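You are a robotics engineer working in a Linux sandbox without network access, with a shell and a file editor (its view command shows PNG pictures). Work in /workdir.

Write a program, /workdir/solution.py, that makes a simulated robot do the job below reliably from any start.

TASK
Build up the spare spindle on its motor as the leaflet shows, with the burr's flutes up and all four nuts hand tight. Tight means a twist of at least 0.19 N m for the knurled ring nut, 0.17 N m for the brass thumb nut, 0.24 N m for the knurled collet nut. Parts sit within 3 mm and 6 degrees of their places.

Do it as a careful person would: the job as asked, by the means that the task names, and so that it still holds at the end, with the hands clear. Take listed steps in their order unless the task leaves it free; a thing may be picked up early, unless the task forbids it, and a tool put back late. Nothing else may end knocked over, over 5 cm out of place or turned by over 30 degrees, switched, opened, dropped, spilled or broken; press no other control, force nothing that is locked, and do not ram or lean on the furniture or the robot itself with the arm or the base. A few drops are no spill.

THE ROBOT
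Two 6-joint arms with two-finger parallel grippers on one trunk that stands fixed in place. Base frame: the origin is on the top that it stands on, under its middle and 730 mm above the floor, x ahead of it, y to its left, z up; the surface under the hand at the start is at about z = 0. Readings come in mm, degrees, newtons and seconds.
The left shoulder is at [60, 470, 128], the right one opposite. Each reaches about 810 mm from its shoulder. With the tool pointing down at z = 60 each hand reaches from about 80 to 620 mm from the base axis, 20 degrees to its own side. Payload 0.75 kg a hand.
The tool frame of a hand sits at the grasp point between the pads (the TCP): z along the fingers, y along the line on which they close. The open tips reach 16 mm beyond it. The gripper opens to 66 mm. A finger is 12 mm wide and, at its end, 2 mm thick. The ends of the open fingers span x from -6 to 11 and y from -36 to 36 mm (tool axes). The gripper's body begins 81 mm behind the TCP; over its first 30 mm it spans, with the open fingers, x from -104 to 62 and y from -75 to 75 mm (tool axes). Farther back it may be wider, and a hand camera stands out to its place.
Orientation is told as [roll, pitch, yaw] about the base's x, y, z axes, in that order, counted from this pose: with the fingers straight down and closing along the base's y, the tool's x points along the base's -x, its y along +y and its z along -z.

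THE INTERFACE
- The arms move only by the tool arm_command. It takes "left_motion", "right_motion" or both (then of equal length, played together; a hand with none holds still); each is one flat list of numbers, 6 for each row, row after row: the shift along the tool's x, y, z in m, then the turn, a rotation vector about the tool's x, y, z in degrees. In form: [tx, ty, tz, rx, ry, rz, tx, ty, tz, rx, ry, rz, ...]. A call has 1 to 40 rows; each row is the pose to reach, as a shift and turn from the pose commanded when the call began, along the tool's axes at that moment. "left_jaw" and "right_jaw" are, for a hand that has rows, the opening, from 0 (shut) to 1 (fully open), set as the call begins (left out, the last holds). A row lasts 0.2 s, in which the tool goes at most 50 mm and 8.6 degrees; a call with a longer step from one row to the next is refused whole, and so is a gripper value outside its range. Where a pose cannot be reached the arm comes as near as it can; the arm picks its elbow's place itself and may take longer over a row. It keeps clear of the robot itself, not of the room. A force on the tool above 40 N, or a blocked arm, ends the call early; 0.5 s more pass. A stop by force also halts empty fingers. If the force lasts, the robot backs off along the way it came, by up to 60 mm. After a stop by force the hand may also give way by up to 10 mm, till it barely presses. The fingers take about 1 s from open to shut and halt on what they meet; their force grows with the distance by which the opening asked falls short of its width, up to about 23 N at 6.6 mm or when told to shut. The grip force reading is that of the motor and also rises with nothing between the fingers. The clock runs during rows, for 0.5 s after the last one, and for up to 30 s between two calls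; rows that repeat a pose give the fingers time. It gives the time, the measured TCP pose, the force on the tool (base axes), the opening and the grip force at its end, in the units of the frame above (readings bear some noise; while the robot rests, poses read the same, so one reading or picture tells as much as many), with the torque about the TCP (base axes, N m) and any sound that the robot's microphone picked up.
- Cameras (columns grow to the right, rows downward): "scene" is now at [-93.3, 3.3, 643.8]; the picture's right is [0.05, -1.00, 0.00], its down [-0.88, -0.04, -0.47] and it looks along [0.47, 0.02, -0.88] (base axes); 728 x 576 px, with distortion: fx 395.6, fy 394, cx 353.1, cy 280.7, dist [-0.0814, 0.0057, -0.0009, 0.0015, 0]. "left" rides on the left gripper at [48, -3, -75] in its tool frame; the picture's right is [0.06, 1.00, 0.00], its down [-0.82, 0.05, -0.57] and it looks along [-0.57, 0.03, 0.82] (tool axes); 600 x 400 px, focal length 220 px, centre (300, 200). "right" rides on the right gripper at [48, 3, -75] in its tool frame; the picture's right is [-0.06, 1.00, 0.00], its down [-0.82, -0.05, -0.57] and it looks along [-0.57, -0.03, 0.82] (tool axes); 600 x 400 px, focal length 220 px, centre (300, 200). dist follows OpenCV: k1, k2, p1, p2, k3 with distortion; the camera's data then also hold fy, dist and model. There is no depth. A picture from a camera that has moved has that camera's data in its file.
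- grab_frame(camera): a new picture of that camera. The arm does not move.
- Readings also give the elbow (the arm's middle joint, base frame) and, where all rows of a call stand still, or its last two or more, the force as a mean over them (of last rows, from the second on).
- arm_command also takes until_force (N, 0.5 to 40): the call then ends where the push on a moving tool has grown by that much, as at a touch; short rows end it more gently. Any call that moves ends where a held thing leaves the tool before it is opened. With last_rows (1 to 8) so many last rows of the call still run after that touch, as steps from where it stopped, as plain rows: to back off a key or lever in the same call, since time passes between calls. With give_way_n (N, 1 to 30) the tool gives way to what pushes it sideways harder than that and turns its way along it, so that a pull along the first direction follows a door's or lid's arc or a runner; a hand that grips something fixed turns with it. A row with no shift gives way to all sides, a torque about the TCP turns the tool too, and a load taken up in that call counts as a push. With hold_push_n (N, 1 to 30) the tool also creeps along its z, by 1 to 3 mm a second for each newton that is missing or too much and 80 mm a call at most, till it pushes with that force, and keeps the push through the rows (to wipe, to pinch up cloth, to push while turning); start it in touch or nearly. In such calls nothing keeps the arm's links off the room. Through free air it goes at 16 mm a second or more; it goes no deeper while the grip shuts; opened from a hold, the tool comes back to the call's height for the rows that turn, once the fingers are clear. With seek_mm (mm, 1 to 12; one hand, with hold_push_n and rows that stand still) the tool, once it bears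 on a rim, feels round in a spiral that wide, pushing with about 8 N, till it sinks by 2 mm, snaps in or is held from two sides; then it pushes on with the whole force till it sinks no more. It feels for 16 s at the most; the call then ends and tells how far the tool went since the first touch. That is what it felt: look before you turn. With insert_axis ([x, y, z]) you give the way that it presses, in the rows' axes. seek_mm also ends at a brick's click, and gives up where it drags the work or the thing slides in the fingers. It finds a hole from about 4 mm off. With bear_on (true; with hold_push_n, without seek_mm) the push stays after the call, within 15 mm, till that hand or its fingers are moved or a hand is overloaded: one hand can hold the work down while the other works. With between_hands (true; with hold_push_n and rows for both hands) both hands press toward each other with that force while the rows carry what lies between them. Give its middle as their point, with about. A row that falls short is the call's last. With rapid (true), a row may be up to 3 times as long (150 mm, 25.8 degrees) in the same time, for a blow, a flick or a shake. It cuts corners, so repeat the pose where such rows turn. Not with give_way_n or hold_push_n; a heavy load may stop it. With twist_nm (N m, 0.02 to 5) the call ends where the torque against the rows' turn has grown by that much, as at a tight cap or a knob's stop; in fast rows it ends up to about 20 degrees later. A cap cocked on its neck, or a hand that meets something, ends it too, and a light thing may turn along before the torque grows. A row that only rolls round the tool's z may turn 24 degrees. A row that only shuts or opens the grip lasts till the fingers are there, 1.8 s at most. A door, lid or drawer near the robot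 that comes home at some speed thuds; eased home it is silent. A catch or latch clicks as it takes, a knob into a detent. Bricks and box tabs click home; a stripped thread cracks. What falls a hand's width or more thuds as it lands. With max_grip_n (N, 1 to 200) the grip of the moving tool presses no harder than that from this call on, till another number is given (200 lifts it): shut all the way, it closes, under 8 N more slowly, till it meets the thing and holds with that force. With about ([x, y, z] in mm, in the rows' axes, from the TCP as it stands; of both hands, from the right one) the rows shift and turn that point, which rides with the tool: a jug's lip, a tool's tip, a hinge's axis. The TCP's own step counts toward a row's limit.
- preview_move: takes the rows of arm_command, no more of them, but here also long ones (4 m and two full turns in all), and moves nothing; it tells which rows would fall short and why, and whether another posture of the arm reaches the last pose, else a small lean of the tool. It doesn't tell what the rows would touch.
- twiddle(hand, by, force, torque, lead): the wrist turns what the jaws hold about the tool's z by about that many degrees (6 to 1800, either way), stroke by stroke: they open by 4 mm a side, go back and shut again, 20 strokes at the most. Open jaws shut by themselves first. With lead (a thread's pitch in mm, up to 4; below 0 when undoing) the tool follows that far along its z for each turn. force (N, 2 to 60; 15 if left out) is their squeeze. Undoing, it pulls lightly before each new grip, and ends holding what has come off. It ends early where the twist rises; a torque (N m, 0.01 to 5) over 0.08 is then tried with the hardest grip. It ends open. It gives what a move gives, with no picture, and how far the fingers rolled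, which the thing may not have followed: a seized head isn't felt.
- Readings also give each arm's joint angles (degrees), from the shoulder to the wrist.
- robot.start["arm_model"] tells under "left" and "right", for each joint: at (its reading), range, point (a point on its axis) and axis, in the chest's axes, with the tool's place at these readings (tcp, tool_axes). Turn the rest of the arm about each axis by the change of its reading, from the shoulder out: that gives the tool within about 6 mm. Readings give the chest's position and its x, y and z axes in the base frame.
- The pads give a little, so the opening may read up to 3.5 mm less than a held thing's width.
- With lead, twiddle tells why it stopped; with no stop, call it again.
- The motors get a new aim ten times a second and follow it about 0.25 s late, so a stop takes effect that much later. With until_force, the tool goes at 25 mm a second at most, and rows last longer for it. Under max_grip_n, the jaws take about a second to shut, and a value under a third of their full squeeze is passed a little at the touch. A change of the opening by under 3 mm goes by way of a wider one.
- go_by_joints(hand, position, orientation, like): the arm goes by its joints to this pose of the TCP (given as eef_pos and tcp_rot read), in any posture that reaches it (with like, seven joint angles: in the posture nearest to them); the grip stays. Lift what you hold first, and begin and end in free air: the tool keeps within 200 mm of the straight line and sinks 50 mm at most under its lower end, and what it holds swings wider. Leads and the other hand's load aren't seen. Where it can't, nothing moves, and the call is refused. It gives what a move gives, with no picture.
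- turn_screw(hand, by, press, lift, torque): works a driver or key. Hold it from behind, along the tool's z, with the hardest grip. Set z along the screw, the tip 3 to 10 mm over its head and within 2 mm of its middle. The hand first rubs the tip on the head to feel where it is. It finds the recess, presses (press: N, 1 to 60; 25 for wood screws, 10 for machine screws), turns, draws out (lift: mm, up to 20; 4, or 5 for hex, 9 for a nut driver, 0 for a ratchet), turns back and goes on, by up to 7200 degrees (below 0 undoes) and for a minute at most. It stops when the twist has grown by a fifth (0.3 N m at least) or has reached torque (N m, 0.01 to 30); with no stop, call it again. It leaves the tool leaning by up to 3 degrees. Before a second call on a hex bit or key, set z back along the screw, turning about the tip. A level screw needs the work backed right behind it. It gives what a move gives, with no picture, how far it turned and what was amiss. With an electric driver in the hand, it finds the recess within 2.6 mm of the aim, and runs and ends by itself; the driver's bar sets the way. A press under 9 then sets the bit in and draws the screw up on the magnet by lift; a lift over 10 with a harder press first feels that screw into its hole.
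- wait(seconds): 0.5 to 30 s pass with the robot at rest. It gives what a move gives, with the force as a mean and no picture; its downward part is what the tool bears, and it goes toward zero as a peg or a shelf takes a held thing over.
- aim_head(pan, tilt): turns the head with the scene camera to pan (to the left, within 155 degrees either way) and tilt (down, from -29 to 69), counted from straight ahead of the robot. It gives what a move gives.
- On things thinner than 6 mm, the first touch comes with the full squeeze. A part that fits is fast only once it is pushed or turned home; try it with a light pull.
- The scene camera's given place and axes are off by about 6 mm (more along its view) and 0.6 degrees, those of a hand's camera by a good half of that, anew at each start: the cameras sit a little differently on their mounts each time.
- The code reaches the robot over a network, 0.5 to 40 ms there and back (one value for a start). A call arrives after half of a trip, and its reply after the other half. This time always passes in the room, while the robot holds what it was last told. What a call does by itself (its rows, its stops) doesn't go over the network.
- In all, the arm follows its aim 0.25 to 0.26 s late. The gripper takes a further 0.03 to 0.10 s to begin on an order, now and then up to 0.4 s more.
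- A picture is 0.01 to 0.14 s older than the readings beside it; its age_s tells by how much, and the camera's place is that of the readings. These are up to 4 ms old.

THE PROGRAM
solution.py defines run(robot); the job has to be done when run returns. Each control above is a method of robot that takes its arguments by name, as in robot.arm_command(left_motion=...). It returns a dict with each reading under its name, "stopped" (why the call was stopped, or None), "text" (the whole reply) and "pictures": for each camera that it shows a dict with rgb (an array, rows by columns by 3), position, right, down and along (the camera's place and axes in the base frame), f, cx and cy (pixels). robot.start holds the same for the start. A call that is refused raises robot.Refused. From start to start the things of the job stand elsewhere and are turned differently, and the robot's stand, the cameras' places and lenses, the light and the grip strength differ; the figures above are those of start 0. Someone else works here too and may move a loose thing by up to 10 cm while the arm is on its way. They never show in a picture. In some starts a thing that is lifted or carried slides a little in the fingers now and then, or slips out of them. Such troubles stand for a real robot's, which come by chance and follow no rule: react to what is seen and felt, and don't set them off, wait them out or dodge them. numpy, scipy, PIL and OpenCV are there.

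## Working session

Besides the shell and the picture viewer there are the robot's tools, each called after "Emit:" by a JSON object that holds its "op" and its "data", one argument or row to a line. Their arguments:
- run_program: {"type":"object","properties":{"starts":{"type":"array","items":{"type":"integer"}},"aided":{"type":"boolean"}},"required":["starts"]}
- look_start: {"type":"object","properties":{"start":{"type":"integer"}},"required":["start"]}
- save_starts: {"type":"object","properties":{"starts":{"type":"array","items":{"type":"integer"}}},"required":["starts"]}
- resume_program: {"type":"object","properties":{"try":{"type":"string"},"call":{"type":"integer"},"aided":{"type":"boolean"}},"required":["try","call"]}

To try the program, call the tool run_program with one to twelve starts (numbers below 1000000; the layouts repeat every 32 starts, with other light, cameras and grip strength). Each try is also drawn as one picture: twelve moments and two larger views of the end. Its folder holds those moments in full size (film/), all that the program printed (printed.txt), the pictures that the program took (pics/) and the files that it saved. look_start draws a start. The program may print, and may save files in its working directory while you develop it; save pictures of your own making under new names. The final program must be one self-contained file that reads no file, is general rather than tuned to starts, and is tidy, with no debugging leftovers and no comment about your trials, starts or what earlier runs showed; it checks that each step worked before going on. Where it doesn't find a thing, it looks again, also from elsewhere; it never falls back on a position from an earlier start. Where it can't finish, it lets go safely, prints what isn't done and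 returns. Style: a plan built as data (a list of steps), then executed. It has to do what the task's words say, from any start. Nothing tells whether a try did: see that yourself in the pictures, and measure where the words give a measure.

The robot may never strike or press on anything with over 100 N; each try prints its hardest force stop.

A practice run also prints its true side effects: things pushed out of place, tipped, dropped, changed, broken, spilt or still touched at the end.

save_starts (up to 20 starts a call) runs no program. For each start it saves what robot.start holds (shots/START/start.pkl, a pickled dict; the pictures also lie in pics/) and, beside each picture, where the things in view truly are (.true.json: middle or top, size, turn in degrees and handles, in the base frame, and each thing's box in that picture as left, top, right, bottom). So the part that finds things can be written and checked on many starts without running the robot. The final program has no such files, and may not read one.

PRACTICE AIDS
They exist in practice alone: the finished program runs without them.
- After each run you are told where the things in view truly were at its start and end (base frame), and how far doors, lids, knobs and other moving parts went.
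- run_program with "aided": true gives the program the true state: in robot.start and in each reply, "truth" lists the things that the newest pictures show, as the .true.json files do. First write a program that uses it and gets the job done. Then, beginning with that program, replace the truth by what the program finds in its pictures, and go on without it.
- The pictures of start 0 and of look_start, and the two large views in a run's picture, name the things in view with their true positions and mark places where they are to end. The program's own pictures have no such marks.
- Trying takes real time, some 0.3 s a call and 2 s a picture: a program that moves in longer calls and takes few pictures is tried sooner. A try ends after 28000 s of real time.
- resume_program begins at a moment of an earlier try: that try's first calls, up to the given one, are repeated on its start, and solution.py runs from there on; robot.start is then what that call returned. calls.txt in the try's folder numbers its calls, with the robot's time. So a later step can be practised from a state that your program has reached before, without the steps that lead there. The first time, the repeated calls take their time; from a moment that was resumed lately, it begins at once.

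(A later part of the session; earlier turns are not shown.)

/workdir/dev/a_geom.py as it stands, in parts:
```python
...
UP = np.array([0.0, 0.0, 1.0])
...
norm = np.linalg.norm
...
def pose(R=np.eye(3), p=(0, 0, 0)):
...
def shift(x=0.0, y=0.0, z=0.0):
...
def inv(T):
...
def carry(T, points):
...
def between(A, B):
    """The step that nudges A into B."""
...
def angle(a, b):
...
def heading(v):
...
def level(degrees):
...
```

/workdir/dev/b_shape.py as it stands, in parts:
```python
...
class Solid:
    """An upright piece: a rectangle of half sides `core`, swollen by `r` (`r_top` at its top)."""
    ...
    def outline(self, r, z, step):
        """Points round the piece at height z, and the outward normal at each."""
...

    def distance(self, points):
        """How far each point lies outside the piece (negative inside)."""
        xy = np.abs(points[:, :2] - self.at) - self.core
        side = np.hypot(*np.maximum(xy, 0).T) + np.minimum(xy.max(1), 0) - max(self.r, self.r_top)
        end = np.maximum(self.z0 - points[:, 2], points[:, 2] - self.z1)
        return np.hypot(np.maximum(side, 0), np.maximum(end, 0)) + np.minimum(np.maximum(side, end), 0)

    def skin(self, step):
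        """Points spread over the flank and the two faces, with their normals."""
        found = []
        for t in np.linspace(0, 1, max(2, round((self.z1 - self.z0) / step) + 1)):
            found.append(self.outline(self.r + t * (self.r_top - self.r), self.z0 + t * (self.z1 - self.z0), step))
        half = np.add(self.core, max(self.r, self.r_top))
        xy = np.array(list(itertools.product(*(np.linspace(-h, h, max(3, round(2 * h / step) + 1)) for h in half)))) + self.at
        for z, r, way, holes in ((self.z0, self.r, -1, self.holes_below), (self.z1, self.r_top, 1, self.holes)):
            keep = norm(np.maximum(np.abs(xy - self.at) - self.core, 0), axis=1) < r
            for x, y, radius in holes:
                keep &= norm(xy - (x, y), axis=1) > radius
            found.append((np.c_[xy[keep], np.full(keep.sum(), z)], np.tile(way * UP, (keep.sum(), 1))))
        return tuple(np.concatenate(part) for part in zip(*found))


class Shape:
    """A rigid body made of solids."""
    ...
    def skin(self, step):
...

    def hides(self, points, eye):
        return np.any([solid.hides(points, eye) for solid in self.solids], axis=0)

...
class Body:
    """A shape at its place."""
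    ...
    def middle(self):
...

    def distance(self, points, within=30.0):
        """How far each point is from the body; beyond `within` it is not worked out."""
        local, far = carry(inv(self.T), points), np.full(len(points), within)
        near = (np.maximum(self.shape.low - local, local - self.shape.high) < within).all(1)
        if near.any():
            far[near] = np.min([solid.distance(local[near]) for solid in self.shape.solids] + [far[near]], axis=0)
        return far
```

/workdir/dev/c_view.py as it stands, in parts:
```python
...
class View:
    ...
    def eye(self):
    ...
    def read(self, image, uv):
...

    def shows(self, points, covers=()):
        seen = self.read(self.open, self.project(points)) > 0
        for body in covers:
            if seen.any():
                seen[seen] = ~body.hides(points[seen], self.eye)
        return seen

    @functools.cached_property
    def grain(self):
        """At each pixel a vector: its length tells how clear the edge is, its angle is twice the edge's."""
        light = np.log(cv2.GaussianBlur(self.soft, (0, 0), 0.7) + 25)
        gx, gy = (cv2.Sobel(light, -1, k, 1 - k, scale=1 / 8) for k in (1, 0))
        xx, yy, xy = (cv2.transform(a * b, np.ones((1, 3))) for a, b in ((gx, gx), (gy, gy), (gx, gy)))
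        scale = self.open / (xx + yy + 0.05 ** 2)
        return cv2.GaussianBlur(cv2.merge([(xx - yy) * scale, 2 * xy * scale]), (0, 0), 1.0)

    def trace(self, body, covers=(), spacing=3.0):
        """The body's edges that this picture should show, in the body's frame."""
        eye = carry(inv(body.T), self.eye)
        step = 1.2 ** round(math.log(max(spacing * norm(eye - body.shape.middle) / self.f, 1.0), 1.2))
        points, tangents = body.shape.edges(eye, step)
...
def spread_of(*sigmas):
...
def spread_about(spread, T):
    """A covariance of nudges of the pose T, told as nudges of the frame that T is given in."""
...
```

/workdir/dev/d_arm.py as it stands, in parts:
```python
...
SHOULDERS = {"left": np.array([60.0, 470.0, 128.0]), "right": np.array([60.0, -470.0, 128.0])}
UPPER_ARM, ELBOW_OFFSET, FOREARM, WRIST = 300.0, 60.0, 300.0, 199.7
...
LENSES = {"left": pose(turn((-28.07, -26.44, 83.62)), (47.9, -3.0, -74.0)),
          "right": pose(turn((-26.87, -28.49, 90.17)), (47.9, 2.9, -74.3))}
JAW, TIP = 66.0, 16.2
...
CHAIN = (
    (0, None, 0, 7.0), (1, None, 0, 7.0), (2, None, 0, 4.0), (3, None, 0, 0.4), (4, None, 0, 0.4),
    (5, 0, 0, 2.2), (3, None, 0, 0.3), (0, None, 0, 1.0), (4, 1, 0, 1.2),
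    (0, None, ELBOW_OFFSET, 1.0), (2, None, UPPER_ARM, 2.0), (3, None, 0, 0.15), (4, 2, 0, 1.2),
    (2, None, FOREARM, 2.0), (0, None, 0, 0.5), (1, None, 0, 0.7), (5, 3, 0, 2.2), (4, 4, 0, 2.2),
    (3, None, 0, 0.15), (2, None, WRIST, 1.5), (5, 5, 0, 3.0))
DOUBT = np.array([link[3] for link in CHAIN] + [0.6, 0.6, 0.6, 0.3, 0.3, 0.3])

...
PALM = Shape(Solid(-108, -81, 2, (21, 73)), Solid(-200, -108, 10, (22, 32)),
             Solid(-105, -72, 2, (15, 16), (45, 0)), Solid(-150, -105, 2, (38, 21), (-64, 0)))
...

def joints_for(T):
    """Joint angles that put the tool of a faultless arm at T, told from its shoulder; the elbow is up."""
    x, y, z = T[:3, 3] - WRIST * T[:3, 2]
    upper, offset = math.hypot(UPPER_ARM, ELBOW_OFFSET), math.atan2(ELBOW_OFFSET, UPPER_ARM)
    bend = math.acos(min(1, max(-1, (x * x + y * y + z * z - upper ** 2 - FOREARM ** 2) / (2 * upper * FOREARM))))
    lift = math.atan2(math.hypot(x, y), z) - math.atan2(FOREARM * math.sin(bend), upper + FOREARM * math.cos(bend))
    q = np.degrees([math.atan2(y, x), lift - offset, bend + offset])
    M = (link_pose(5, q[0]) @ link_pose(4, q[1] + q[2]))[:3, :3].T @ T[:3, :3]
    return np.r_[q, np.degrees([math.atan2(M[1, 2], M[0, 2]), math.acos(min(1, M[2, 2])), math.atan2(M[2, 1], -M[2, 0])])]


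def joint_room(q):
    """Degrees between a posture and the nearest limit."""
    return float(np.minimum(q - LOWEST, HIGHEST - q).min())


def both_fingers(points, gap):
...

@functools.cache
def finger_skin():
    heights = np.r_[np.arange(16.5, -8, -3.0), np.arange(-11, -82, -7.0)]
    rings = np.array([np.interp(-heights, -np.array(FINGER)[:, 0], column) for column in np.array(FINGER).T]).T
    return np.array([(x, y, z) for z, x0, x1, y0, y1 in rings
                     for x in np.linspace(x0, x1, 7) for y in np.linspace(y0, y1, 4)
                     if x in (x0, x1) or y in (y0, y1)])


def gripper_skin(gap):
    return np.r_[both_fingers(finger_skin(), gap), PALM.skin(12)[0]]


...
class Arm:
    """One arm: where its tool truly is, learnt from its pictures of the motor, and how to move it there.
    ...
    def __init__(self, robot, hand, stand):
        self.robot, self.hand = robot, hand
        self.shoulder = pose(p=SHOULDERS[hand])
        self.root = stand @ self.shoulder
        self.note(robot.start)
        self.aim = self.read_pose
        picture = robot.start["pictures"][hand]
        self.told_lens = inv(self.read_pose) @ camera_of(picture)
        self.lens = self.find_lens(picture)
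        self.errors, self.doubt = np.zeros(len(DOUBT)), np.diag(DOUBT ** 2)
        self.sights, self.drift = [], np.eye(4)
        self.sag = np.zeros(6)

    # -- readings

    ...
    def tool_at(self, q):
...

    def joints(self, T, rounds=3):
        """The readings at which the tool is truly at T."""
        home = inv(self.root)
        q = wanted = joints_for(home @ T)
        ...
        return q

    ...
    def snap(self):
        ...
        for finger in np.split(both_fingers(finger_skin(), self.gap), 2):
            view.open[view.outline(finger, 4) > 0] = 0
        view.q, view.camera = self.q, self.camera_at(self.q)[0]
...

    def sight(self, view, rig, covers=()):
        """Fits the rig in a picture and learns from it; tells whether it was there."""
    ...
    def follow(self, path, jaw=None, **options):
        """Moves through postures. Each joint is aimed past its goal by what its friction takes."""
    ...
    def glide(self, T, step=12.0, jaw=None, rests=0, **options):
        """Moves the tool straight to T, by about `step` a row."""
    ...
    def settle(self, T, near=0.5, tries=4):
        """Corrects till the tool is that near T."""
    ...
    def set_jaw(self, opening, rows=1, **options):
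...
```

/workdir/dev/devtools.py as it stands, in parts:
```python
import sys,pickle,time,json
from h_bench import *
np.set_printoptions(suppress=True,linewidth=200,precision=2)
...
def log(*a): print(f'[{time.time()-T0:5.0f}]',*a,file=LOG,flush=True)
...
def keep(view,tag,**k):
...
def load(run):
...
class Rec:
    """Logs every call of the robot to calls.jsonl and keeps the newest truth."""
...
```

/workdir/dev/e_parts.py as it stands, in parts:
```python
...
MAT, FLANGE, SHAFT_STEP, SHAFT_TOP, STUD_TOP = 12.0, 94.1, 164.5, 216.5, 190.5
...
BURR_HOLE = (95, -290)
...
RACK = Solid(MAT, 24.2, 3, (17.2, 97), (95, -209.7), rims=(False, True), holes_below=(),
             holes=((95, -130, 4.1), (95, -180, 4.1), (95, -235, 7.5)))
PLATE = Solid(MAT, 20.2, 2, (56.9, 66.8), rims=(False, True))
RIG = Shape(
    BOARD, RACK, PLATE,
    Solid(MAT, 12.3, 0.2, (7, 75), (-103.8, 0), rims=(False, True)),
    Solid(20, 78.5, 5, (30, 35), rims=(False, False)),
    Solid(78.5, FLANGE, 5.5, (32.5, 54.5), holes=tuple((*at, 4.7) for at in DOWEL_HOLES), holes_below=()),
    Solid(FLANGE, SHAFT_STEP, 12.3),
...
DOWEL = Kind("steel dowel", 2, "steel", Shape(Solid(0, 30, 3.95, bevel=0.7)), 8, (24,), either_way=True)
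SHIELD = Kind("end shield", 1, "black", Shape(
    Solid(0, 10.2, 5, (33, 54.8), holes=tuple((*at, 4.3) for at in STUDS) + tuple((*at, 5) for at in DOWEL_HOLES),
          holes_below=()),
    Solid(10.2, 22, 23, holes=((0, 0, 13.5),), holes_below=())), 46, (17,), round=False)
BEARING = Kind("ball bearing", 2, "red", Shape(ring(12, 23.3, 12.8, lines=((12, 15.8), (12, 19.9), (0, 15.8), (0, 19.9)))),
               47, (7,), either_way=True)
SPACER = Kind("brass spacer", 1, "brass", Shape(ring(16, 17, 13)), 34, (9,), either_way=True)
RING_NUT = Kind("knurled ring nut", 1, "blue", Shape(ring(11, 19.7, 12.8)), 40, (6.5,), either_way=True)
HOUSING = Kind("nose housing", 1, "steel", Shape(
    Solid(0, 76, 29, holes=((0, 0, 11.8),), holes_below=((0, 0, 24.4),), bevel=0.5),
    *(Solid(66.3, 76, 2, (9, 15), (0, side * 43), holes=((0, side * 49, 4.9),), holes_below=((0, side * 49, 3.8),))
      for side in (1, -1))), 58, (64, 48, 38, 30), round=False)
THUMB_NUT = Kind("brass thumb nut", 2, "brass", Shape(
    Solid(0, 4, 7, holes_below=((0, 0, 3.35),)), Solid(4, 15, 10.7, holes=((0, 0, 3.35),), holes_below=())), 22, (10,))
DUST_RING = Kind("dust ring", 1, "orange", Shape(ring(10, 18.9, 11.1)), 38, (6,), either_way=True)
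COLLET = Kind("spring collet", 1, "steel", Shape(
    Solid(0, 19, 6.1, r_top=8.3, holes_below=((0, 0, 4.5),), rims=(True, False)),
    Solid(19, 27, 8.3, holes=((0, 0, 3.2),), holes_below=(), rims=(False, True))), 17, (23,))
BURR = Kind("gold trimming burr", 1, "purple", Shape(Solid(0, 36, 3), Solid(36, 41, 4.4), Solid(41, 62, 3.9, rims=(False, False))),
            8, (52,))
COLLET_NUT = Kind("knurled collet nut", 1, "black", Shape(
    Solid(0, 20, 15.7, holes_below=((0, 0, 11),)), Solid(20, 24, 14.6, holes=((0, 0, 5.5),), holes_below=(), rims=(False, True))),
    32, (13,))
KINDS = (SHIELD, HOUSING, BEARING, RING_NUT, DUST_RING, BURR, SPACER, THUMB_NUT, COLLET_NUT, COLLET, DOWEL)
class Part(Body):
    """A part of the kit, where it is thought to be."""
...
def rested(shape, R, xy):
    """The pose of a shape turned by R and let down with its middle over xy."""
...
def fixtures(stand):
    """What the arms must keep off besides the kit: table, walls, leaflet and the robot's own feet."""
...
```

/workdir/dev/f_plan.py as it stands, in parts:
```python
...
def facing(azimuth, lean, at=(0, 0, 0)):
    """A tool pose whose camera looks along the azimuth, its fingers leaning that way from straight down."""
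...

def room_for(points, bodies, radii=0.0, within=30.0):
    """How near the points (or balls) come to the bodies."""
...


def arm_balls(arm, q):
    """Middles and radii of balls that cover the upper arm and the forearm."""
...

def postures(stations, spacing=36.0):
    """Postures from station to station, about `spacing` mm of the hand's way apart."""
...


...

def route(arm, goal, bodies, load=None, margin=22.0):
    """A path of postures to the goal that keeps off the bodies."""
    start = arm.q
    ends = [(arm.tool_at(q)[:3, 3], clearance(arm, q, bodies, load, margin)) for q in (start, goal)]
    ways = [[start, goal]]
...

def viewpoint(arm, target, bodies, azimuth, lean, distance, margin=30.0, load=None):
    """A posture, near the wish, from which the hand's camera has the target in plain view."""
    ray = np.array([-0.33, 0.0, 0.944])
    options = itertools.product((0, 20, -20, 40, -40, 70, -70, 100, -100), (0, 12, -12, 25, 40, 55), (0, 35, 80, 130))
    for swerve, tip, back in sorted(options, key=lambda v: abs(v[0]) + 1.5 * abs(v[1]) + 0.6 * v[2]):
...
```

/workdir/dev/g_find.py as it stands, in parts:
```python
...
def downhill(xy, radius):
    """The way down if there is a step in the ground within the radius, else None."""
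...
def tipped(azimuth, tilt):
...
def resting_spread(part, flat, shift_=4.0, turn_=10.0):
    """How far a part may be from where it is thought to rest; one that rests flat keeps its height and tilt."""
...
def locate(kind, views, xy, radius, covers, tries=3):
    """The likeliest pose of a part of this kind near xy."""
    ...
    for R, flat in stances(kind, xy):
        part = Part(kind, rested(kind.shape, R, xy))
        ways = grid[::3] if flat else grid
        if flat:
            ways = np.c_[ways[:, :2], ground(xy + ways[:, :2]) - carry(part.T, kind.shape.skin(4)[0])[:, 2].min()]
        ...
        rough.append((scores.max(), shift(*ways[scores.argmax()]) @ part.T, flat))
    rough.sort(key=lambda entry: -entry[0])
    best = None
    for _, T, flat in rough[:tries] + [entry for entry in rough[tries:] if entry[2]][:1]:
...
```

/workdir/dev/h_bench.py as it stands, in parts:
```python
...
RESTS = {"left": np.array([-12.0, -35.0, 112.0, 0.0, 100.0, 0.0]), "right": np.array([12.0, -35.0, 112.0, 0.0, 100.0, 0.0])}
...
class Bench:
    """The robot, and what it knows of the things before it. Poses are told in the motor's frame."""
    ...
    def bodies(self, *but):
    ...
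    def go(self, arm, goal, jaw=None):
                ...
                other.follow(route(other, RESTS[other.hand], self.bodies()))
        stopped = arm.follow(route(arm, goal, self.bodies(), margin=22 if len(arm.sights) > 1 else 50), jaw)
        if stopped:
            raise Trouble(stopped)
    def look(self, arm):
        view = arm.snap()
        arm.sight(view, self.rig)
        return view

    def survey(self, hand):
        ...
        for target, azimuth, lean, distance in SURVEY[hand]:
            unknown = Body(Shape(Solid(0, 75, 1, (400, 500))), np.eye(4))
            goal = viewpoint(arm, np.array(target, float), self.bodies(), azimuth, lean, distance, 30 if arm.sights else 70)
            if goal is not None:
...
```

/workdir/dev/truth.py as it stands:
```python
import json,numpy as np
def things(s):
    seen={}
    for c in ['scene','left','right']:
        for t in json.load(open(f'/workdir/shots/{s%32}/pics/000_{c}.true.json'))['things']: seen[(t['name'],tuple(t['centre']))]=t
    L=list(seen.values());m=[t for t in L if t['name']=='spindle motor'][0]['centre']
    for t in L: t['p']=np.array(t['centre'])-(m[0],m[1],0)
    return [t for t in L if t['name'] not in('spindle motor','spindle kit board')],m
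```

View /tmp/m.png

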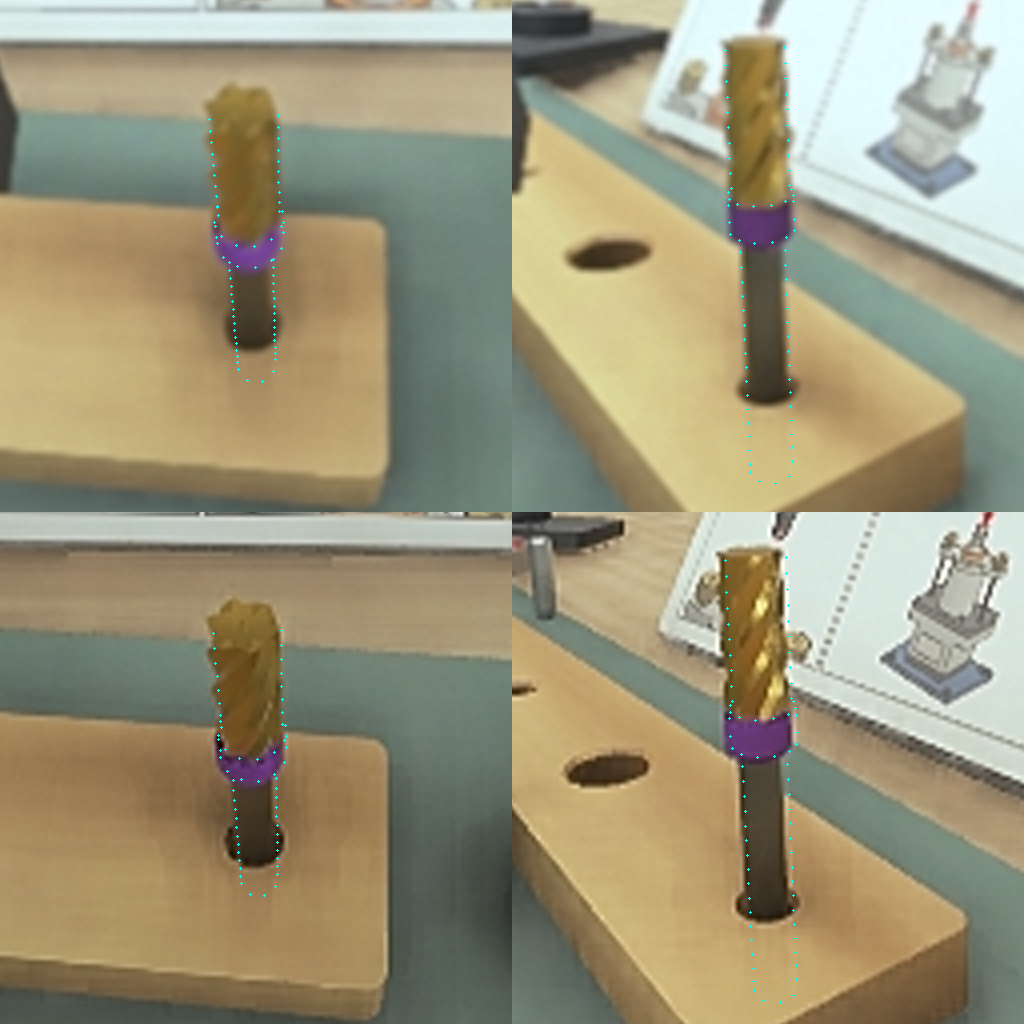

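```bash
cd /workdir/dev; python - <<'E'
s=open('e_parts.py').read()
s=s.replace("holes=((95, -130, 4.1), (95, -180, 4.1), (95, -235, 7.5)))","holes=((95, -130, 4.1), (95, -180, 4.1), (95, -235, 7.5), (*BURR_HOLE, 4.1)))")
s=s.replace("Solid(41, 62, 3.9, rims=(False, False))","Solid(41, 62, 3.9, rims=(False, True))")
open('e_parts.py','w').write(s)
s=open('d_arm.py').read()
s=s.replace('''def gripper_skin(gap):
    return np.r_[both_fingers(finger_skin(), gap), PALM.skin(12)[0]]
''','''def gripper_skin(gap, step=12):
    return np.r_[both_fingers(finger_skin(), gap), PALM.skin(step)[0]]
''')
s=s.replace("view.open[view.outline(finger, 4) > 0] = 0","view.open[view.outline(finger, 2) > 0] = 0")
open('d_arm.py','w').write(s)
s=open('g_find.py').read()
s=s.replace('''        part = Part(kind, rested(kind.shape, R, xy))
        ways = grid[::3] if flat else grid
''','''        part = Part(kind, rested(kind.shape, R, xy))
        ways = grid[::3] if flat else grid
''')
s=s.replace('''    rough.sort(key=lambda entry: -entry[0])
''','''    if kind is BURR and norm(np.subtract(xy, BURR_HOLE)) < radius + 15:
        rough.append((np.inf, shift(*BURR_HOLE, MAT), False))
    rough.sort(key=lambda entry: -entry[0])
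''')
open('g_find.py','w').write(s)
E
cat > i_grip.py <<'E'
from g_find import *

# ---------------------------------------------------------------- choosing a grip

PAD = 2.0                 # the middle of the fingertips along the tool's x
BACK_OFF = 50.0           # from where the open hand looks at what it is about to take
FLIP = pose(ry(180))


def pinch(spin, lean, height, reach):
    """The tool's pose in a part's frame; the fingertips reach so far past the part's axis."""
    return facing(spin, lean, (0, 0, height)) @ shift(-PAD, 0, reach - TIP)


def opening_for(kind):
    return min(JAW, kind.width + 14)


def strain(arm, T):
    """How awkward a tool pose is for an arm; infinite out of its reach."""
    q = arm.joints(T, 1)
    if joint_room(q) < 2.5:
        return np.inf
    return (max(0, 42 - q[2]) / 7 + max(0, q[2] - 140) / 8 + max(0, 35 - q[4]) / 8 + max(0, 12 - joint_room(q)) / 8
            + abs(q[3]) / 45 + abs(q[5]) / 200)


def hand_room(arm, T, gaps, bodies):
    """The room round the fingertips, and that round the rest of the hand and the arm."""
    points = np.concatenate([both_fingers(finger_skin(), gap) for gap in gaps])
    tips = points[:, 2] > -5
    balls, radii = arm_balls(arm, arm.joints(T, 1))
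    return (room_for(carry(T, points[tips]), bodies, within=12),
            min(room_for(carry(T, np.r_[points[~tips], PALM.skin(6)[0]]), bodies, within=12),
                room_for(balls, bodies, radii, within=12) - 5))


@dataclass
class Goal:
    """Where a part is to go: its pose there, and from how far above it comes straight down."""
    T: np.ndarray
    rise: float
    any_heading: bool = True
    cost: float = 0.0


@dataclass
class Grip:
    """A way to take a part and to bring it to a goal."""
    arm: Arm
    take: np.ndarray          # the tool's pose as it takes the part
    hold: np.ndarray          # the part's pose in the tool's frame
    put: np.ndarray           # the part's pose at the goal
    cost: float


def ways_to_put(arm, kind, hold, goal):
    """Poses of a held part that meet a goal, the easiest for the arm first, each with its cost."""
    turns = range(0, 360, 10) if kind.round and goal.any_heading else (0,) if kind.round else (0, 180)
    if kind.round and goal.T[2, 2] < 0.7:
        poses = [goal.T @ pose(rz(a)) for a in range(0, 360, 5)]
        poses = [T for T in poses if abs((T @ inv(hold))[2, 1]) < 0.045]
    else:
        poses = [goal.T @ pose(rz(a)) for a in turns]
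    found = []
    for T in poses:
        tool = T @ inv(hold)
        if joint_room(joints_for(inv(arm.root) @ tool)) > -6:
            found.append((max(strain(arm, tool), 0.6 * strain(arm, shift(z=goal.rise + 6) @ tool)), T))
    return sorted((entry for entry in found if entry[0] < np.inf), key=lambda entry: entry[0])


def best_put(arm, kind, hold, goal, bodies):
    """The best pose at the goal for a part that is held so, and its cost; None if there is no room."""
    best, gaps = None, (kind.width, opening_for(kind))
    for cost, T in ways_to_put(arm, kind, hold, goal):
        if best and cost > best[0]:
            break
        tips, rest = hand_room(arm, T @ inv(hold), gaps, bodies)
        if tips > 0.8 and rest > 3:
            cost += goal.cost + max(0, 2.5 - tips) + max(0, 10 - rest) / 2
            if best is None or cost < best[0]:
                best = cost, T
    return best


def pinches(part, arms, leans):
    """All pinches of a part that an arm can reach, as (cost, arm, the part's pose, spin, lean, height)."""
    kind, found = part.kind, []
    for T in [part.T] + [part.T @ shift(z=kind.shape.high[2]) @ FLIP] * kind.either_way:
        up = T[2, :3]
        first = heading(up) if norm(up[:2]) > 0.05 else 0 if not kind.round else -heading(T[:3, 0])
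        for spin, lean in itertools.product(first + np.arange(0, 360, 15), leans):
            R = T[:3, :3] @ facing(spin, lean)[:3, :3]
            if R[2, 2] > -0.35 or abs(R[2, 1]) > 0.45:
                continue
            for arm, (rank, height) in itertools.product(arms, enumerate(kind.heights)):
                tool = T @ pinch(spin, lean, height, 4)
                if joint_room(joints_for(inv(arm.root) @ tool)) > -6:
                    cost = (max(strain(arm, tool), strain(arm, tool @ shift(z=-BACK_OFF)) - 1) + leans[lean] + 0.4 * rank
                            + 8 * abs(R[2, 1]) + (angle(R[:, 2], -UP) / 45) ** 2)
                    found.append((cost, arm, T, spin, lean, height))
    return sorted((entry for entry in found if entry[0] < np.inf), key=lambda entry: entry[0])


def choose_grip(part, goals, arms, bodies, leans, reaches=(6, 4.5, 3, 1.5, 0, -1.5, -3)):
    """The best way to bring a part to one of the goals in one go, or None."""
    kind, best, puts = part.kind, None, {}
    gaps = (kind.width, opening_for(kind))
    for cost, arm, T, spin, lean, height in pinches(part, arms, leans):
        if best and cost + 0.5 > best.cost:
            break
        for reach in reaches:
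            hold = inv(pinch(spin, lean, height, reach))
            take = T @ inv(hold)
            key = arm.hand, lean, height, reach, round(spin) * (not kind.round)
            if puts.get(key, True) is None:
                continue
            if room_for(carry(take, gripper_skin(kind.width + 8, 6)), [part]) < 2.0:
                continue
            tips, rest = hand_room(arm, take, gaps, bodies)
            if rest < 1.5 and reach == reaches[0] and hand_room(arm, take @ shift(z=-9), gaps, bodies)[1] < 3:
                break
            if tips < 1.0 or rest < 3 or min(hand_room(arm, take @ shift(z=-BACK_OFF), (JAW,), bodies)) < 5:
                continue
            if key not in puts:
                plain = inv(pinch(spin * (not kind.round), lean, height, reach))
                options = [put for goal in goals if (put := best_put(arm, kind, plain, goal, bodies))]
                puts[key] = min(options, key=lambda put: put[0]) if options else None
            if puts[key]:
                total = cost + puts[key][0] + (reaches[0] - reach) / 4 + max(0, 1.8 - tips) + max(0, 10 - rest) / 2
                if best is None or total < best.cost:
                    best = Grip(arm, take, hold, puts[key][1] @ pose(rz(-spin * kind.round)), total)
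                if tips > 1.8:
                    break
    return best
E
cat > plantest.py <<'E'
import os,sys;sys.path.insert(0,'/workdir/dev');os.chdir('/tmp')
from devtools import *
from i_grip import *
from truth import things
def fake(s):
    L,m=things(s);stand=shift(-m[0],-m[1]);arms=[]
    for h in HANDS:
        a=Arm.__new__(Arm);a.hand=h;a.root=stand@pose(p=SHOULDERS[h]);a.errors=np.zeros(len(DOUBT));a.drift=np.eye(4);a.gap=66;a.lens=LENSES[h];arms.append(a)
    P=[]
    for t in L:
        k=[k for k in KINDS if k.name==t['name']]
        if not k:continue
        k=k[0];xy=t['p'][:2]
        if t['tilt']<3 or t['tilt']>177:R=rz(t['yaw']+90)@ry(t['tilt'])
        elif t['tilt']<80:R=tipped(downhill(xy,k.shape.radius+5) or 0,t['tilt'])@rz(t['yaw']+90)
        else:R=tipped(t['yaw']+90,90)@rz(t['yaw']+90)
        P.append(Part(k,rested(k.shape,R,xy) if k is not BURR else shift(*BURR_HOLE,MAT)))
    return stand,arms,P
STEPS=[(DOWEL,(28,28,82),12),(DOWEL,(-28,-28,82),12),(SHIELD,(0,0,94.1),123),(BEARING,(0,0,116),101),(SPACER,(0,0,128),89),(BEARING,(0,0,144),73),(RING_NUT,(0,0,164),53),(HOUSING,(0,0,104),113),(THUMB_NUT,(0,49,188),3),(THUMB_NUT,(0,-49,188),3),(DUST_RING,(0,0,180),37),(COLLET,(0,0,197),20),(BURR,(0,0,200),25),(COLLET_NUT,(0,0,212),52)]
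if __name__=='__main__':
  for s in map(int,sys.argv[1:]):
    stand,arms,P=fake(s);print('layout',s,stand[0,3])
    for k,at,rise in STEPS:
        C=[p for p in P if p.kind is k and not p.fitted]
        if not C:print('  missing',k.name);continue
        p=C[0];t=time.time();bodies=[Body(RIG,np.eye(4))]+fixtures(stand)[:1]+fixtures(stand)[2:]+[o for o in P if o is not p]
        g=choose_grip(p,[Goal(shift(*at),rise)],arms,bodies,{l:(abs(l-20)/30)**2 for l in range(-40,71,10)})
        if g:
            put=g.put@inv(g.hold);z=g.hold[:3,2]
            print(f'  {k.name:20}',p.middle[:2].round(),round(p.tilt),g.arm.hand,'cost',round(g.cost,1),'lean',round(np.degrees(np.arctan2(-z[0],-z[2]))),'hold',g.hold[:3,3].round(1),'q',g.arm.joints(g.take).round(),g.arm.joints(put).round(),round(time.time()-t,1))
        else:print(f'  {k.name:20}',p.middle[:2].round(),round(p.tilt),'NONE',round(time.time()-t,1))
        p.T=shift(*at);p.fitted=True
E
export OPENBLAS_NUM_THREADS=1; python plantest.py 0 8 23
```

```text
Still running in the background as job /tmp/bash_jobs.1000/6fcd5887dc54 (pid 2797).
```

```bash
cat /tmp/bash_jobs.1000/6fcd5887dc54/stdout; kill -- -$(cat /tmp/bash_jobs.1000/6fcd5887dc54/pid); cd /workdir/dev; export OPENBLAS_NUM_THREADS=1; cat > /tmp/p.py <<'E'
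import sys;sys.path.insert(0,'/workdir/dev')
from plantest import *
import cProfile,pstats,signal
stand,arms,P=fake(0)
for k,at,rise in STEPS[:1]:
    p=[p for p in P if p.kind is k][0];bodies=[Body(RIG,np.eye(4))]+fixtures(stand)[:1]+fixtures(stand)[2:]+[o for o in P if o is not p]
    pr=cProfile.Profile();pr.enable()
    def h(*a):raise TimeoutError
    signal.signal(signal.SIGALRM,h);signal.alarm(20)
    try:g=choose_grip(p,[Goal(shift(*at),rise)],arms,bodies,{l:(abs(l-20)/30)**2 for l in range(-40,71,10)});print(g.cost)
    except TimeoutError:pass
    pr.disable();pstats.Stats(pr).sort_stats('cumtime').print_stats(14)
print(len(PALM.skin(6)[0]),len(finger_skin()))
E
timeout 100 python /tmp/p.py
```

```text
4.233968144086978
         2064841 function calls (2064833 primitive calls) in 19.740 seconds

   Ordered by: cumulative time
   List reduced from 148 to 14 due to restriction <14>

   ncalls  tottime  percall  cumtime  percall filename:lineno(function)
        1    0.016    0.016   19.740   19.740 /workdir/dev/i_grip.py:106(choose_grip)
      901    0.187    0.000   17.877    0.020 /workdir/dev/i_grip.py:28(hand_room)
     2850    0.555    0.000   16.254    0.006 /workdir/dev/f_plan.py:15(room_for)
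       19    0.025    0.001   14.219    0.748 /workdir/dev/i_grip.py:73(best_put)
    12560    2.839    0.000   13.635    0.001 /workdir/dev/b_shape.py:165(distance)
    28471    5.566    0.000    8.042    0.000 /workdir/dev/b_shape.py:100(distance)
    92249    3.669    0.000    3.669    0.000 {method 'reduce' of 'numpy.ufunc' objects}
    31321    0.092    0.000    2.477    0.000 {method 'max' of 'numpy.ndarray' objects}
     2677    0.066    0.000    1.520    0.001 /workdir/dev/d_arm.py:139(joints)
    60607    1.451    0.000    1.499    0.000 /workdir/dev/a_geom.py:58(carry)
     1776    0.025    0.000    0.998    0.001 /workdir/dev/i_grip.py:19(strain)
     6566    0.396    0.000    0.951    0.000 /workdir/dev/d_arm.py:53(joints_for)
       19    0.027    0.001    0.940    0.049 /workdir/dev/i_grip.py:57(ways_to_put)


2560 360
```

```bash
cd /workdir/dev; python - <<'E'
s=open('b_shape.py').read()
a=s.index('    def distance(self, points):\n        """How far each point lies outside');b=s.index('    def skin(self, step):\n        """Points spread')
s=s[:a]+s[b:]
a=s.index('\n    def distance(self, points, within=30.0):')
s=s[:a]+'''

class Cloud:
    """Points in small bunches, so that those far from anything are passed over at once."""

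    def __init__(self, points, size=16):
        bunches = [points]
        while len(bunches[0]) > size:
            bunches = [half for bunch in bunches
                       for half in np.array_split(bunch[np.argsort(bunch[:, np.ptp(bunch, axis=0).argmax()])], 2)]
        self.bunches = np.array([bunch[np.arange(size) % len(bunch)] for bunch in bunches])
        self.middles = self.bunches.mean(1)
        self.radii = norm(self.bunches - self.middles[:, None], axis=2).max(1)


class Obstacles:
    """The solids of some bodies, for asking how near things come to them."""

    def __init__(self, bodies):
        pairs = [(body, solid) for body in bodies for solid in body.shape.solids]
        self.into = np.array([inv(body.T @ shift(*s.at, (s.z0 + s.z1) / 2))[:3] for body, s in pairs])
        self.sizes = np.array([(*s.core, (s.z1 - s.z0) / 2, max(s.r, s.r_top)) for _, s in pairs])

    @staticmethod
    def outside(into, sizes, points):
        x, y, z = np.moveaxis(np.abs(into[:, :, :3] @ np.swapaxes(points, -1, -2) + into[:, :, 3:]) - sizes[:, :3, None], 1, 0)
        side = np.sqrt(np.maximum(x, 0) ** 2 + np.maximum(y, 0) ** 2) + np.minimum(np.maximum(x, y), 0) - sizes[:, 3:]
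        return np.sqrt(np.maximum(side, 0) ** 2 + np.maximum(z, 0) ** 2) + np.minimum(np.maximum(side, z), 0)

    def distance(self, points):
        """How far each point is from the nearest solid (negative inside)."""
        return self.outside(self.into, self.sizes, points).min(0)

    def room(self, cloud, T, within=12.0):
        """How near a cloud at the pose T comes; more than `within` is not worked out."""
        into = self.into @ T
        rough = self.outside(into, self.sizes, cloud.middles)
        solids, bunches = np.nonzero(rough - cloud.radii < min(within, (rough + cloud.radii).min()))
        return self.outside(into[solids], self.sizes[solids], cloud.bunches[bunches]).min(initial=within)
'''
s=s.replace('''    def hides(self, points, eye):
        return np.any(''','''    @functools.cached_property
    def cloud(self):
        return Cloud(self.skin(4)[0])

    def hides(self, points, eye):
        return np.any(''')
open('b_shape.py','w').write(s)

s=open('d_arm.py').read()
a=s.index('def joints_for(T):');b=s.index('def joint_room')
s=s[:a]+'''def joints_for(T):
    """Joint angles that put the tool of a faultless arm at T, told from its shoulder; the elbow is up."""
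    x, y, z = (T[:3, 3] - WRIST * T[:3, 2]).tolist()
    upper, offset = math.hypot(UPPER_ARM, ELBOW_OFFSET), math.atan2(ELBOW_OFFSET, UPPER_ARM)
    bend = math.acos(min(1, max(-1, (x * x + y * y + z * z - upper ** 2 - FOREARM ** 2) / (2 * upper * FOREARM))))
    lift = math.atan2(math.hypot(x, y), z) - math.atan2(FOREARM * math.sin(bend), upper + FOREARM * math.cos(bend))
    waist = math.atan2(y, x)
    c, s, cf, sf = math.cos(waist), math.sin(waist), math.cos(lift + bend), math.sin(lift + bend)
    M = (np.array([[c * cf, s * cf, -sf], [-s, c, 0], [c * sf, s * sf, cf]]) @ T[:3, :3]).tolist()
    return np.degrees([waist, lift - offset, bend + offset,
                       math.atan2(M[1][2], M[0][2]), math.acos(max(-1, min(1, M[2][2]))), math.atan2(M[2][1], -M[2][0])])


'''+s[b:]
s=s.replace('''def gripper_skin(gap, step=12):
    return np.r_[both_fingers(finger_skin(), gap), PALM.skin(step)[0]]
''','''@functools.cache
def hand_clouds(*gaps):
    """The fingertips at these openings, and the rest of the hand."""
    fingers = np.concatenate([both_fingers(finger_skin(), gap) for gap in gaps])
    tips = fingers[:, 2] > -5
    return Cloud(fingers[tips]), Cloud(np.r_[fingers[~tips], PALM.skin(6)[0]], 32)
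''')
s=s.replace('''    def joints(self, T, rounds=3):''','''    def rough_joints(self, T):
        return joints_for(inv(self.root) @ T) - self.errors[JOINTS]

    def joints(self, T, rounds=3):''')
s=s.replace("DOUBT = np.array(","JOINTS = [k for k, link in enumerate(CHAIN) if link[1] is not None]\nDOUBT = np.array(")
open('d_arm.py','w').write(s)

s=open('f_plan.py').read()
a=s.index('def room_for(');b=s.index('def postures(')
s=s[:a]+'''BALLS = np.r_[[30] * 4, 38, [32] * 5, 42, 45]


def arm_room(arm, q, obstacles):
    """The room round the upper arm and the forearm, which are covered with balls."""
    waist, lift, bend = (q + arm.errors[JOINTS])[:3]
    ahead = level(waist)
    upper, offset, fore = (ahead * math.sin(a) + UP * math.cos(a) for a in np.radians([lift, lift + 90, lift + bend]))
    balls = np.r_[np.outer((0.4, 0.6, 0.8, 1), UPPER_ARM * upper),
                  UPPER_ARM * upper + ELBOW_OFFSET * offset + np.outer(np.arange(8) / 7, FOREARM * fore)]
    return (obstacles.distance(carry(arm.root, balls)) - BALLS).min()


def clearance(arm, q, obstacles, within=30.0):
    """The room round an arm in a posture, with what it holds."""
    T = arm.tool_at(q)
    rooms = [obstacles.room(cloud, T, within) for cloud in hand_clouds(2 * round(arm.gap / 2))]
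    if arm.load:
        rooms.append(obstacles.room(arm.load.shape.cloud, T @ arm.load.T, within))
    return min(*rooms, arm_room(arm, q, obstacles) + 15)


'''+s[b:]
s=s.replace("def route(arm, goal, bodies, load=None, margin=22.0):","def route(arm, goal, bodies, margin=22.0):").replace("    start = arm.q\n    ends","    start, obstacles = arm.q, Obstacles(bodies)\n    ends").replace("clearance(arm, q, bodies, load, margin)","clearance(arm, q, obstacles, margin)")
s=s.replace("margin=30.0, load=None):","margin=30.0):").replace("    ray = np.array([-0.33, 0.0, 0.944])\n","    ray, obstacles = np.array([-0.33, 0.0, 0.944]), Obstacles(bodies)\n")
open('f_plan.py','w').write(s)
s=open('d_arm.py').read()
s=s.replace("        self.sag = np.zeros(6)\n","        self.sag = np.zeros(6)\n        self.load = None          # what it holds, placed in the tool's frame\n")
open('d_arm.py','w').write(s)

s=open('i_grip.py').read()
s=s.replace("    q = arm.joints(T, 1)\n    if joint_room(q) < 2.5:\n        return np.inf\n    return (max(0, 42 - q[2]) / 7 + max(0, q[2] - 140) / 8 + max(0, 35 - q[4]) / 8 + max(0, 12 - joint_room(q)) / 8",
"    q = arm.rough_joints(T)\n    room = joint_room(q)\n    if room < 3:\n        return np.inf\n    return (max(0, 42 - q[2]) / 7 + max(0, q[2] - 140) / 8 + max(0, 35 - q[4]) / 8 + max(0, 12 - room) / 8")
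a=s.index('def hand_room(');b=s.index('@dataclass\nclass Goal')
s=s[:a]+'''def hand_room(arm, T, gaps, obstacles):
    """The room round the fingertips, and that round the rest of the hand and the arm."""
    tips, rest = (obstacles.room(cloud, T, 10) for cloud in hand_clouds(*gaps))
    return tips, min(rest, arm_room(arm, arm.rough_joints(T), obstacles) - 5)


'''+s[b:]
s=s.replace('''        if joint_room(joints_for(inv(arm.root) @ tool)) > -6:
            found.append((max(strain(arm, tool), 0.6 * strain(arm, shift(z=goal.rise + 6) @ tool)), T))''','''        found.append((max(strain(arm, tool), 0.6 * strain(arm, shift(z=goal.rise + 6) @ tool)), T))''')
s=s.replace('''                if joint_room(joints_for(inv(arm.root) @ tool)) > -6:
                    cost = (max(strain(arm, tool), strain(arm, tool @ shift(z=-BACK_OFF)) - 1) + leans[lean] + 0.4 * rank
                            + 8 * abs(R[2, 1]) + (angle(R[:, 2], -UP) / 45) ** 2)
                    found.append((cost, arm, T, spin, lean, height))''','''                if (cost := strain(arm, tool)) < np.inf:
                    cost = (max(cost, strain(arm, tool @ shift(z=-BACK_OFF)) - 1) + leans[lean] + 0.4 * rank
                            + 8 * abs(R[2, 1]) + 3.4 * (1 + R[2, 2]))
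                    found.append((cost, arm, T, spin, lean, height))''')
s=s.replace("def best_put(arm, kind, hold, goal, bodies):","def best_put(arm, kind, hold, goal, obstacles):").replace("gaps, bodies)","gaps, obstacles)").replace("(JAW,), bodies)","(JAW,), obstacles)").replace("plain, goal, bodies","plain, goal, obstacles")
s=s.replace("    gaps = (kind.width, opening_for(kind))\n    for cost, arm","    gaps, obstacles, itself = (kind.width, opening_for(kind)), Obstacles(bodies), Obstacles([part])\n    for cost, arm")
s=s.replace("if room_for(carry(take, gripper_skin(kind.width + 8, 6)), [part]) < 2.0:","if min(itself.room(cloud, take, 3) for cloud in hand_clouds(kind.width + 6)) < 2.0:")
open('i_grip.py','w').write(s)
E
export OPENBLAS_NUM_THREADS=1; timeout 100 python /tmp/p.py | head -24;  timeout 200 python -u plantest.py 0
```

```text
1.241482369217358
         203132 function calls (203096 primitive calls) in 1.056 seconds

   Ordered by: cumulative time
   List reduced from 150 to 14 due to restriction <14>

   ncalls  tottime  percall  cumtime  percall filename:lineno(function)
        1    0.002    0.002    1.056    1.056 /workdir/dev/i_grip.py:102(choose_grip)
        9    0.004    0.000    0.706    0.078 /workdir/dev/i_grip.py:69(best_put)
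      322    0.005    0.000    0.700    0.002 /workdir/dev/i_grip.py:29(hand_room)
      680    0.049    0.000    0.454    0.001 /workdir/dev/b_shape.py:194(room)
      966    0.002    0.000    0.444    0.000 /workdir/dev/i_grip.py:31(<genexpr>)
     1682    0.357    0.000    0.431    0.000 /workdir/dev/b_shape.py:184(outside)
        1    0.011    0.011    0.164    0.164 /workdir/dev/i_grip.py:83(pinches)
     1725    0.026    0.000    0.163    0.000 /workdir/dev/d_arm.py:147(rough_joints)
      322    0.022    0.000    0.160    0.000 /workdir/dev/f_plan.py:18(arm_room)
     1403    0.009    0.000    0.148    0.000 /workdir/dev/i_grip.py:19(strain)
        9    0.008    0.001    0.101    0.011 /workdir/dev/i_grip.py:54(ways_to_put)
        3    0.001    0.000    0.094    0.031 /workdir/dev/d_arm.py:86(hand_clouds)
     1725    0.058    0.000    0.089    0.000 /workdir/dev/d_arm.py:54(joints_for)
     2518    0.037    0.000    0.071    0.000 /workdir/dev/a_geom.py:54(inv)


2560 360
layout 0 -240.0
  steel dowel          [191. 103.] 0 left cost 1.2 lean 20 hold [10.2  0.  32.8] q [-42.  24.  98.  -2.  39.   4.] [-55.  25.  78. -19.  83. 109.] 0.8
  steel dowel          [  -3. -295.] 0 right cost 2.0 lean 20 hold [10.2  0.  32.8] q [ 57.   6. 122. -11.  69. 153.] [ 79.  22.  84. -19.  65.  66.] 1.2
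  end shield           [ 75. 165.] 0 left cost 7.1 lean 30 hold [10.5 -0.  30.9] q [ -53.   31.   87.   11.   91. -161.] [-66.   7. 107.  -8.  37.  14.] 5.3
  ball bearing         [129. 286.] 0 left cost 2.9 lean 30 hold [ 5.5  0.  20.8] q [-17.  25.  99. -16.  82. 154.] [-67.   6. 106.  -2.  38.   4.] 2.2
  brass spacer         [181. 210.] 0 left cost 2.0 lean 0 hold [ 2.  -0.  19.2] q [-32.  24.  98.   0.  58.  -2.] [-68.  24.  71.   0.  84.   2.] 0.9
  ball bearing         [ 35. 423.] 0 left cost 1.5 lean 0 hold [ 2.   0.  18.7] q [ -4. -10. 146.   0.  44.  -4.] [-68.  24.  69.   0.  87.   2.] 0.2
  knurled ring nut     [ -58. -319.] 0 right cost 1.9 lean 10 hold [ 3.1  0.  19.6] q [  51.   -6.  139.    7.   55. -149.] [70. 29. 58. -0. 84.  0.] 0.5
  nose housing         [-52. 195.] 0 left cost 0.7 lean 10 hold [13.1 -0.  73.2] q [-63. -15. 135.   1.  50.  -3.] [-64.  19.  74.  -8.  81.  57.] 0.4
  brass thumb nut      [  15. -380.] 0 right cost 1.3 lean 20 hold [ 5.4 -0.  19.6] q [ 41.   3. 133. -12.  61. 154.] [72. 32. 49. -1. 79.  2.] 0.3
  brass thumb nut      [-61. -96.] 0 right cost 0.4 lean 10 hold [ 3.7 -0.  20. ] q [ 72.  16. 108.   4.  46. -21.] [68. 18. 70.  0. 82. -2.] 0.1
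  dust ring            [102.  11.] 0 left cost 2.0 lean 10 hold [ 3.   0.  20.6] q [-53.  36.  74. -11.  69.  86.] [-68.  16.  75.  -0.  80.   2.] 1.0
  spring collet        [  40. -210.] 0 right cost 3.1 lean 10 hold [ 6.   0.  38.9] q [ 52.   5. 121.   2.  45.  -9.] [70. 31. 44. -0. 95.  0.] 1.4
  gold trimming burr   [  95. -290.] 0 right cost 0.4 lean 20 hold [19.8 -0.  59.1] q [ 39.  -6. 130.  -5.  36.  13.] [70. 22. 55. -0. 83.  0.] 0.1
  knurled collet nut   [130. -64.] 0 left cost 0.2 lean 10 hold [ 4.3 -0.  23. ] q [-58.  48.  53.  -0.  70.   2.] [-68.  17.  67.  -0.  86.   2.] 0.2
```

```bash
cd /workdir/dev; python - <<'E'
s=open('h_bench.py').read()
s=s.replace("from g_find import *","from i_grip import *")
s=s.replace("            unknown = Body(Shape(Solid(0, 75, 1, (400, 500))), np.eye(4))\n","")
s=s.replace('''        stopped = arm.follow(route(arm, goal, self.bodies(), margin=22 if len(arm.sights) > 1 else 50), jaw)
''','''        path = route(arm, goal, self.bodies(), 22 if len(arm.sights) > 1 else 50)
        stopped = arm.follow(path + path[-1:] * 2, jaw)
''')
s=s.replace("        arm.sight(view, self.rig)\n","        held = [Body(arm.load.shape, arm.tool @ arm.load.T)] if arm.load else []\n        arm.sight(view, self.rig, held + self.parts)\n")
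open('h_bench.py','w').write(s)
s=open('f_plan.py').read()
s=s.replace('''    return best


def viewpoint''','''    a, b = ([start] + best)[-2:]
    return best[:-1] + [a + (b - a) * share for share in (0.6, 0.9, 1.0)]


def viewpoint''')
open('f_plan.py','w').write(s)
E
mv i_grip.py h_grip.py; mv h_bench.py i_bench.py; sed -i 's/from i_grip/from h_grip/' *.py; sed -i 's/from h_bench/from i_bench/' *.py
cat > ../solution.py <<'E'
import sys;sys.path.insert(0,'/workdir/dev')
from devtools import *
STEPS=[(DOWEL,(28,28,80),94.1),(DOWEL,(-28,-28,80),94.1),(SHIELD,(0,0,94.1),216.5),(BEARING,(0,0,116),216.5),(SPACER,(0,0,128),216.5),(BEARING,(0,0,144),216.5),(RING_NUT,(0,0,156),216.5)]
def run(robot):
    robot=Rec(robot);b=Bench(robot);log('stand',b.stand[:3,3]);b.fixtures.pop(1)
    b.fixtures.append(Body(Shape(Solid(0,130,1,(100,275),(310,-290)),Solid(130,275,1,(90,275),(330,-290))),np.eye(4)))
    for h in HANDS: b.arms[h].follow(route(b.arms[h],RESTS[h],b.bodies()))
    for h in HANDS: b.survey(h)
    for v in b.views: keep(v,'survey')
    m=np.array([t for t in robot.truth.values() if t['name']=='spindle motor'][0]['centre'])*(1,1,0)
    pickle.dump((robot.truth,m,b.stand),open('truth.pkl','wb'))
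    def true(kind,near):
        L=[t for t in robot.last if t['name']==kind.name]
        if not L:return 'unseen'
        t=min(L,key=lambda t:norm(t['centre']-m-near));return (np.array(t['centre'])-m,t['tilt'],t['yaw'],t['foot_top_z'])
    for t in robot.truth.values():
        for k in KINDS:
            if k.name==t['name']:
                p=np.array(t['centre'])-m;vs=sorted([v for v in b.views if v.shows(p[None]+(0,0,10),[b.rig])[0]],key=lambda v:norm(v.eye-p))[:3]
                part=locate(k,vs,p[:2],3,[b.rig]) if vs else Part(k,rested(k.shape,np.eye(3),p[:2]))
                part.views=vs;b.parts.append(part);log(k.name,p,t['tilt'],part.middle-p,round(part.tilt),len(vs))
    def inhand(arm,view,spread):
        world=view.camera;view.camera=arm.mount
        f=fit(arm.load,[view],spread,(),(4,3,2,1.5,1.5),spacing=2);view.camera=world
        log('   in hand',between(arm.load.T,f.T),round(f.share,2),f.count);arm.load.T=f.T
        W=arm.tool@f.T;keep(view,'hand',bodies=[(arm.load.kind.name,W)]);return W
    def F(arm):return np.array(arm.reply[arm.hand+'_wrist_force'])
    for kind,at,entry in STEPS:
      try:
        part=[p for p in b.parts if p.kind is kind and not p.fitted][0];log('==',kind.name,'call',robot.n)
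        g=choose_grip(part,[Goal(shift(*at),entry-at[2])],b.arms.values(),b.bodies(part),{l:(abs(l-20)/30)**2 for l in range(0,61,10)})
        if not g:log('no grip');break
        arm=g.arm;ref=part.T;rel=inv(part.T)@g.take
        b.go(arm,arm.joints(g.take@shift(z=-BACK_OFF)),JAW);v=b.look(arm)
        f=fit(part,[v],resting_spread(part,getattr(part,'flat',True),2,3),b.bodies(part)[:1],(5,4,3,2,1.5),spacing=2);log('  close',arm.hand,round(v.share,2),between(part.T,f.T),round(f.share,2),true(kind,part.middle));part.T=f.T
        keep(v,'close',bodies=[(kind.name,part.T)])
        take=part.T@rel
        arm.glide(take@shift(z=-10),jaw=opening_for(kind));log('  near',between(take@shift(z=-10),arm.tool))
        arm.glide(take,4);log('  at',between(take,arm.tool),F(arm));arm.settle(take,0.8,2);log('  at',between(take,arm.tool),F(arm))
        arm.set_jaw(0,2);log('  shut',arm.gap,arm.reply[arm.hand+'_finger_force'],between(take,arm.tool),F(arm),arm.reply['time'])
        hold=inv(arm.tool)@part.T
        if kind.either_way and (inv(rel)@inv(g.hold))[2,2]<0: hold=hold@shift(z=kind.shape.high[2])@FLIP
        log('  hold vs plan',between(g.hold,hold));hold[1,3]-=carry(hold,(0,0,kind.heights[0]))[1]
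        b.parts.remove(part);arm.load=Part(kind,hold)
        arm.glide(shift(z=30)@arm.tool,8,rests=2);log('  lifted',arm.gap,F(arm))
        v=b.look(arm);W=inhand(arm,v,spread_about(spread_of(.7,.7,1,2,2,3),shift(z=-kind.heights[0])));log('   est',carry(W,kind.shape.middle),angle(W[:3,2],UP),true(kind,W[:3,3]))
        def tool_for(z): return shift(z=z-at[2])@g.put@inv(arm.load.T)
        b.go(arm,arm.joints(tool_for(entry+14)));arm.glide(tool_for(entry+4),5,rests=2)
        v=b.look(arm);log('  hover share',round(v.share,2),between(arm.drift,np.eye(4)));W=inhand(arm,v,spread_about(spread_of(.5,.5,1,1,1,2),shift(z=-kind.heights[0])))
        log('   foot',W[:3,3]-(at[0],at[1],entry),angle(W[:3,2],UP),true(kind,W[:3,3]))
        arm.settle(tool_for(entry+3),0.5,3);W=arm.tool@arm.load.T;log('   settled',W[:3,3]-(at[0],at[1],entry),angle(W[:3,2],UP),F(arm))
        for i in range(6):
            st=arm.glide(tool_for(at[2]-4),4,until_force=5);W=arm.tool@arm.load.T;log('   down',bool(st),W[:3,3],round(angle(W[:3,2],UP),1),F(arm),'aim-read',arm.aim[:3,3]-arm.read_pose[:3,3],arm.reply['time'])
            z=W[2,3]
            arm.set_jaw(0,1);v=b.look(arm);W=inhand(arm,v,spread_about(spread_of(.5,.5,1,2,2,2),shift(z=-kind.heights[0])));log('   foot',W[:3,3],round(angle(W[:3,2],UP),1),true(kind,W[:3,3]))
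            if not st or W[2,3]<at[2]+(6 if kind is DOWEL else 1.5) or (kind is RING_NUT and W[2,3]<166):break
            if i%2:arm.glide(tool_for(W[2,3]+3),3);arm.settle(tool_for(W[2,3]+3),0.5,3)
        arm.set_jaw(opening_for(kind),2);part.T=W;part.fitted=True;arm.load=None;b.parts.append(part)
        if kind is RING_NUT: break
        arm.glide(arm.tool@shift(z=-45),10,rests=2);v=b.look(arm);keep(v,'after',bodies=[(kind.name,W)]);log('  after',true(kind,W[:3,3]),arm.reply['time'])
      except Trouble as e: log('trouble',e);break
    for h in HANDS:b.arms[h].robot=None
    b.robot=None;b.views=[]
    for p in b.parts:p.views=[]
    log('end call',robot.n)
E
cd /tmp && python -c "
import sys;sys.path.insert(0,'/workdir');import solution"
```

```text
(no output)
```

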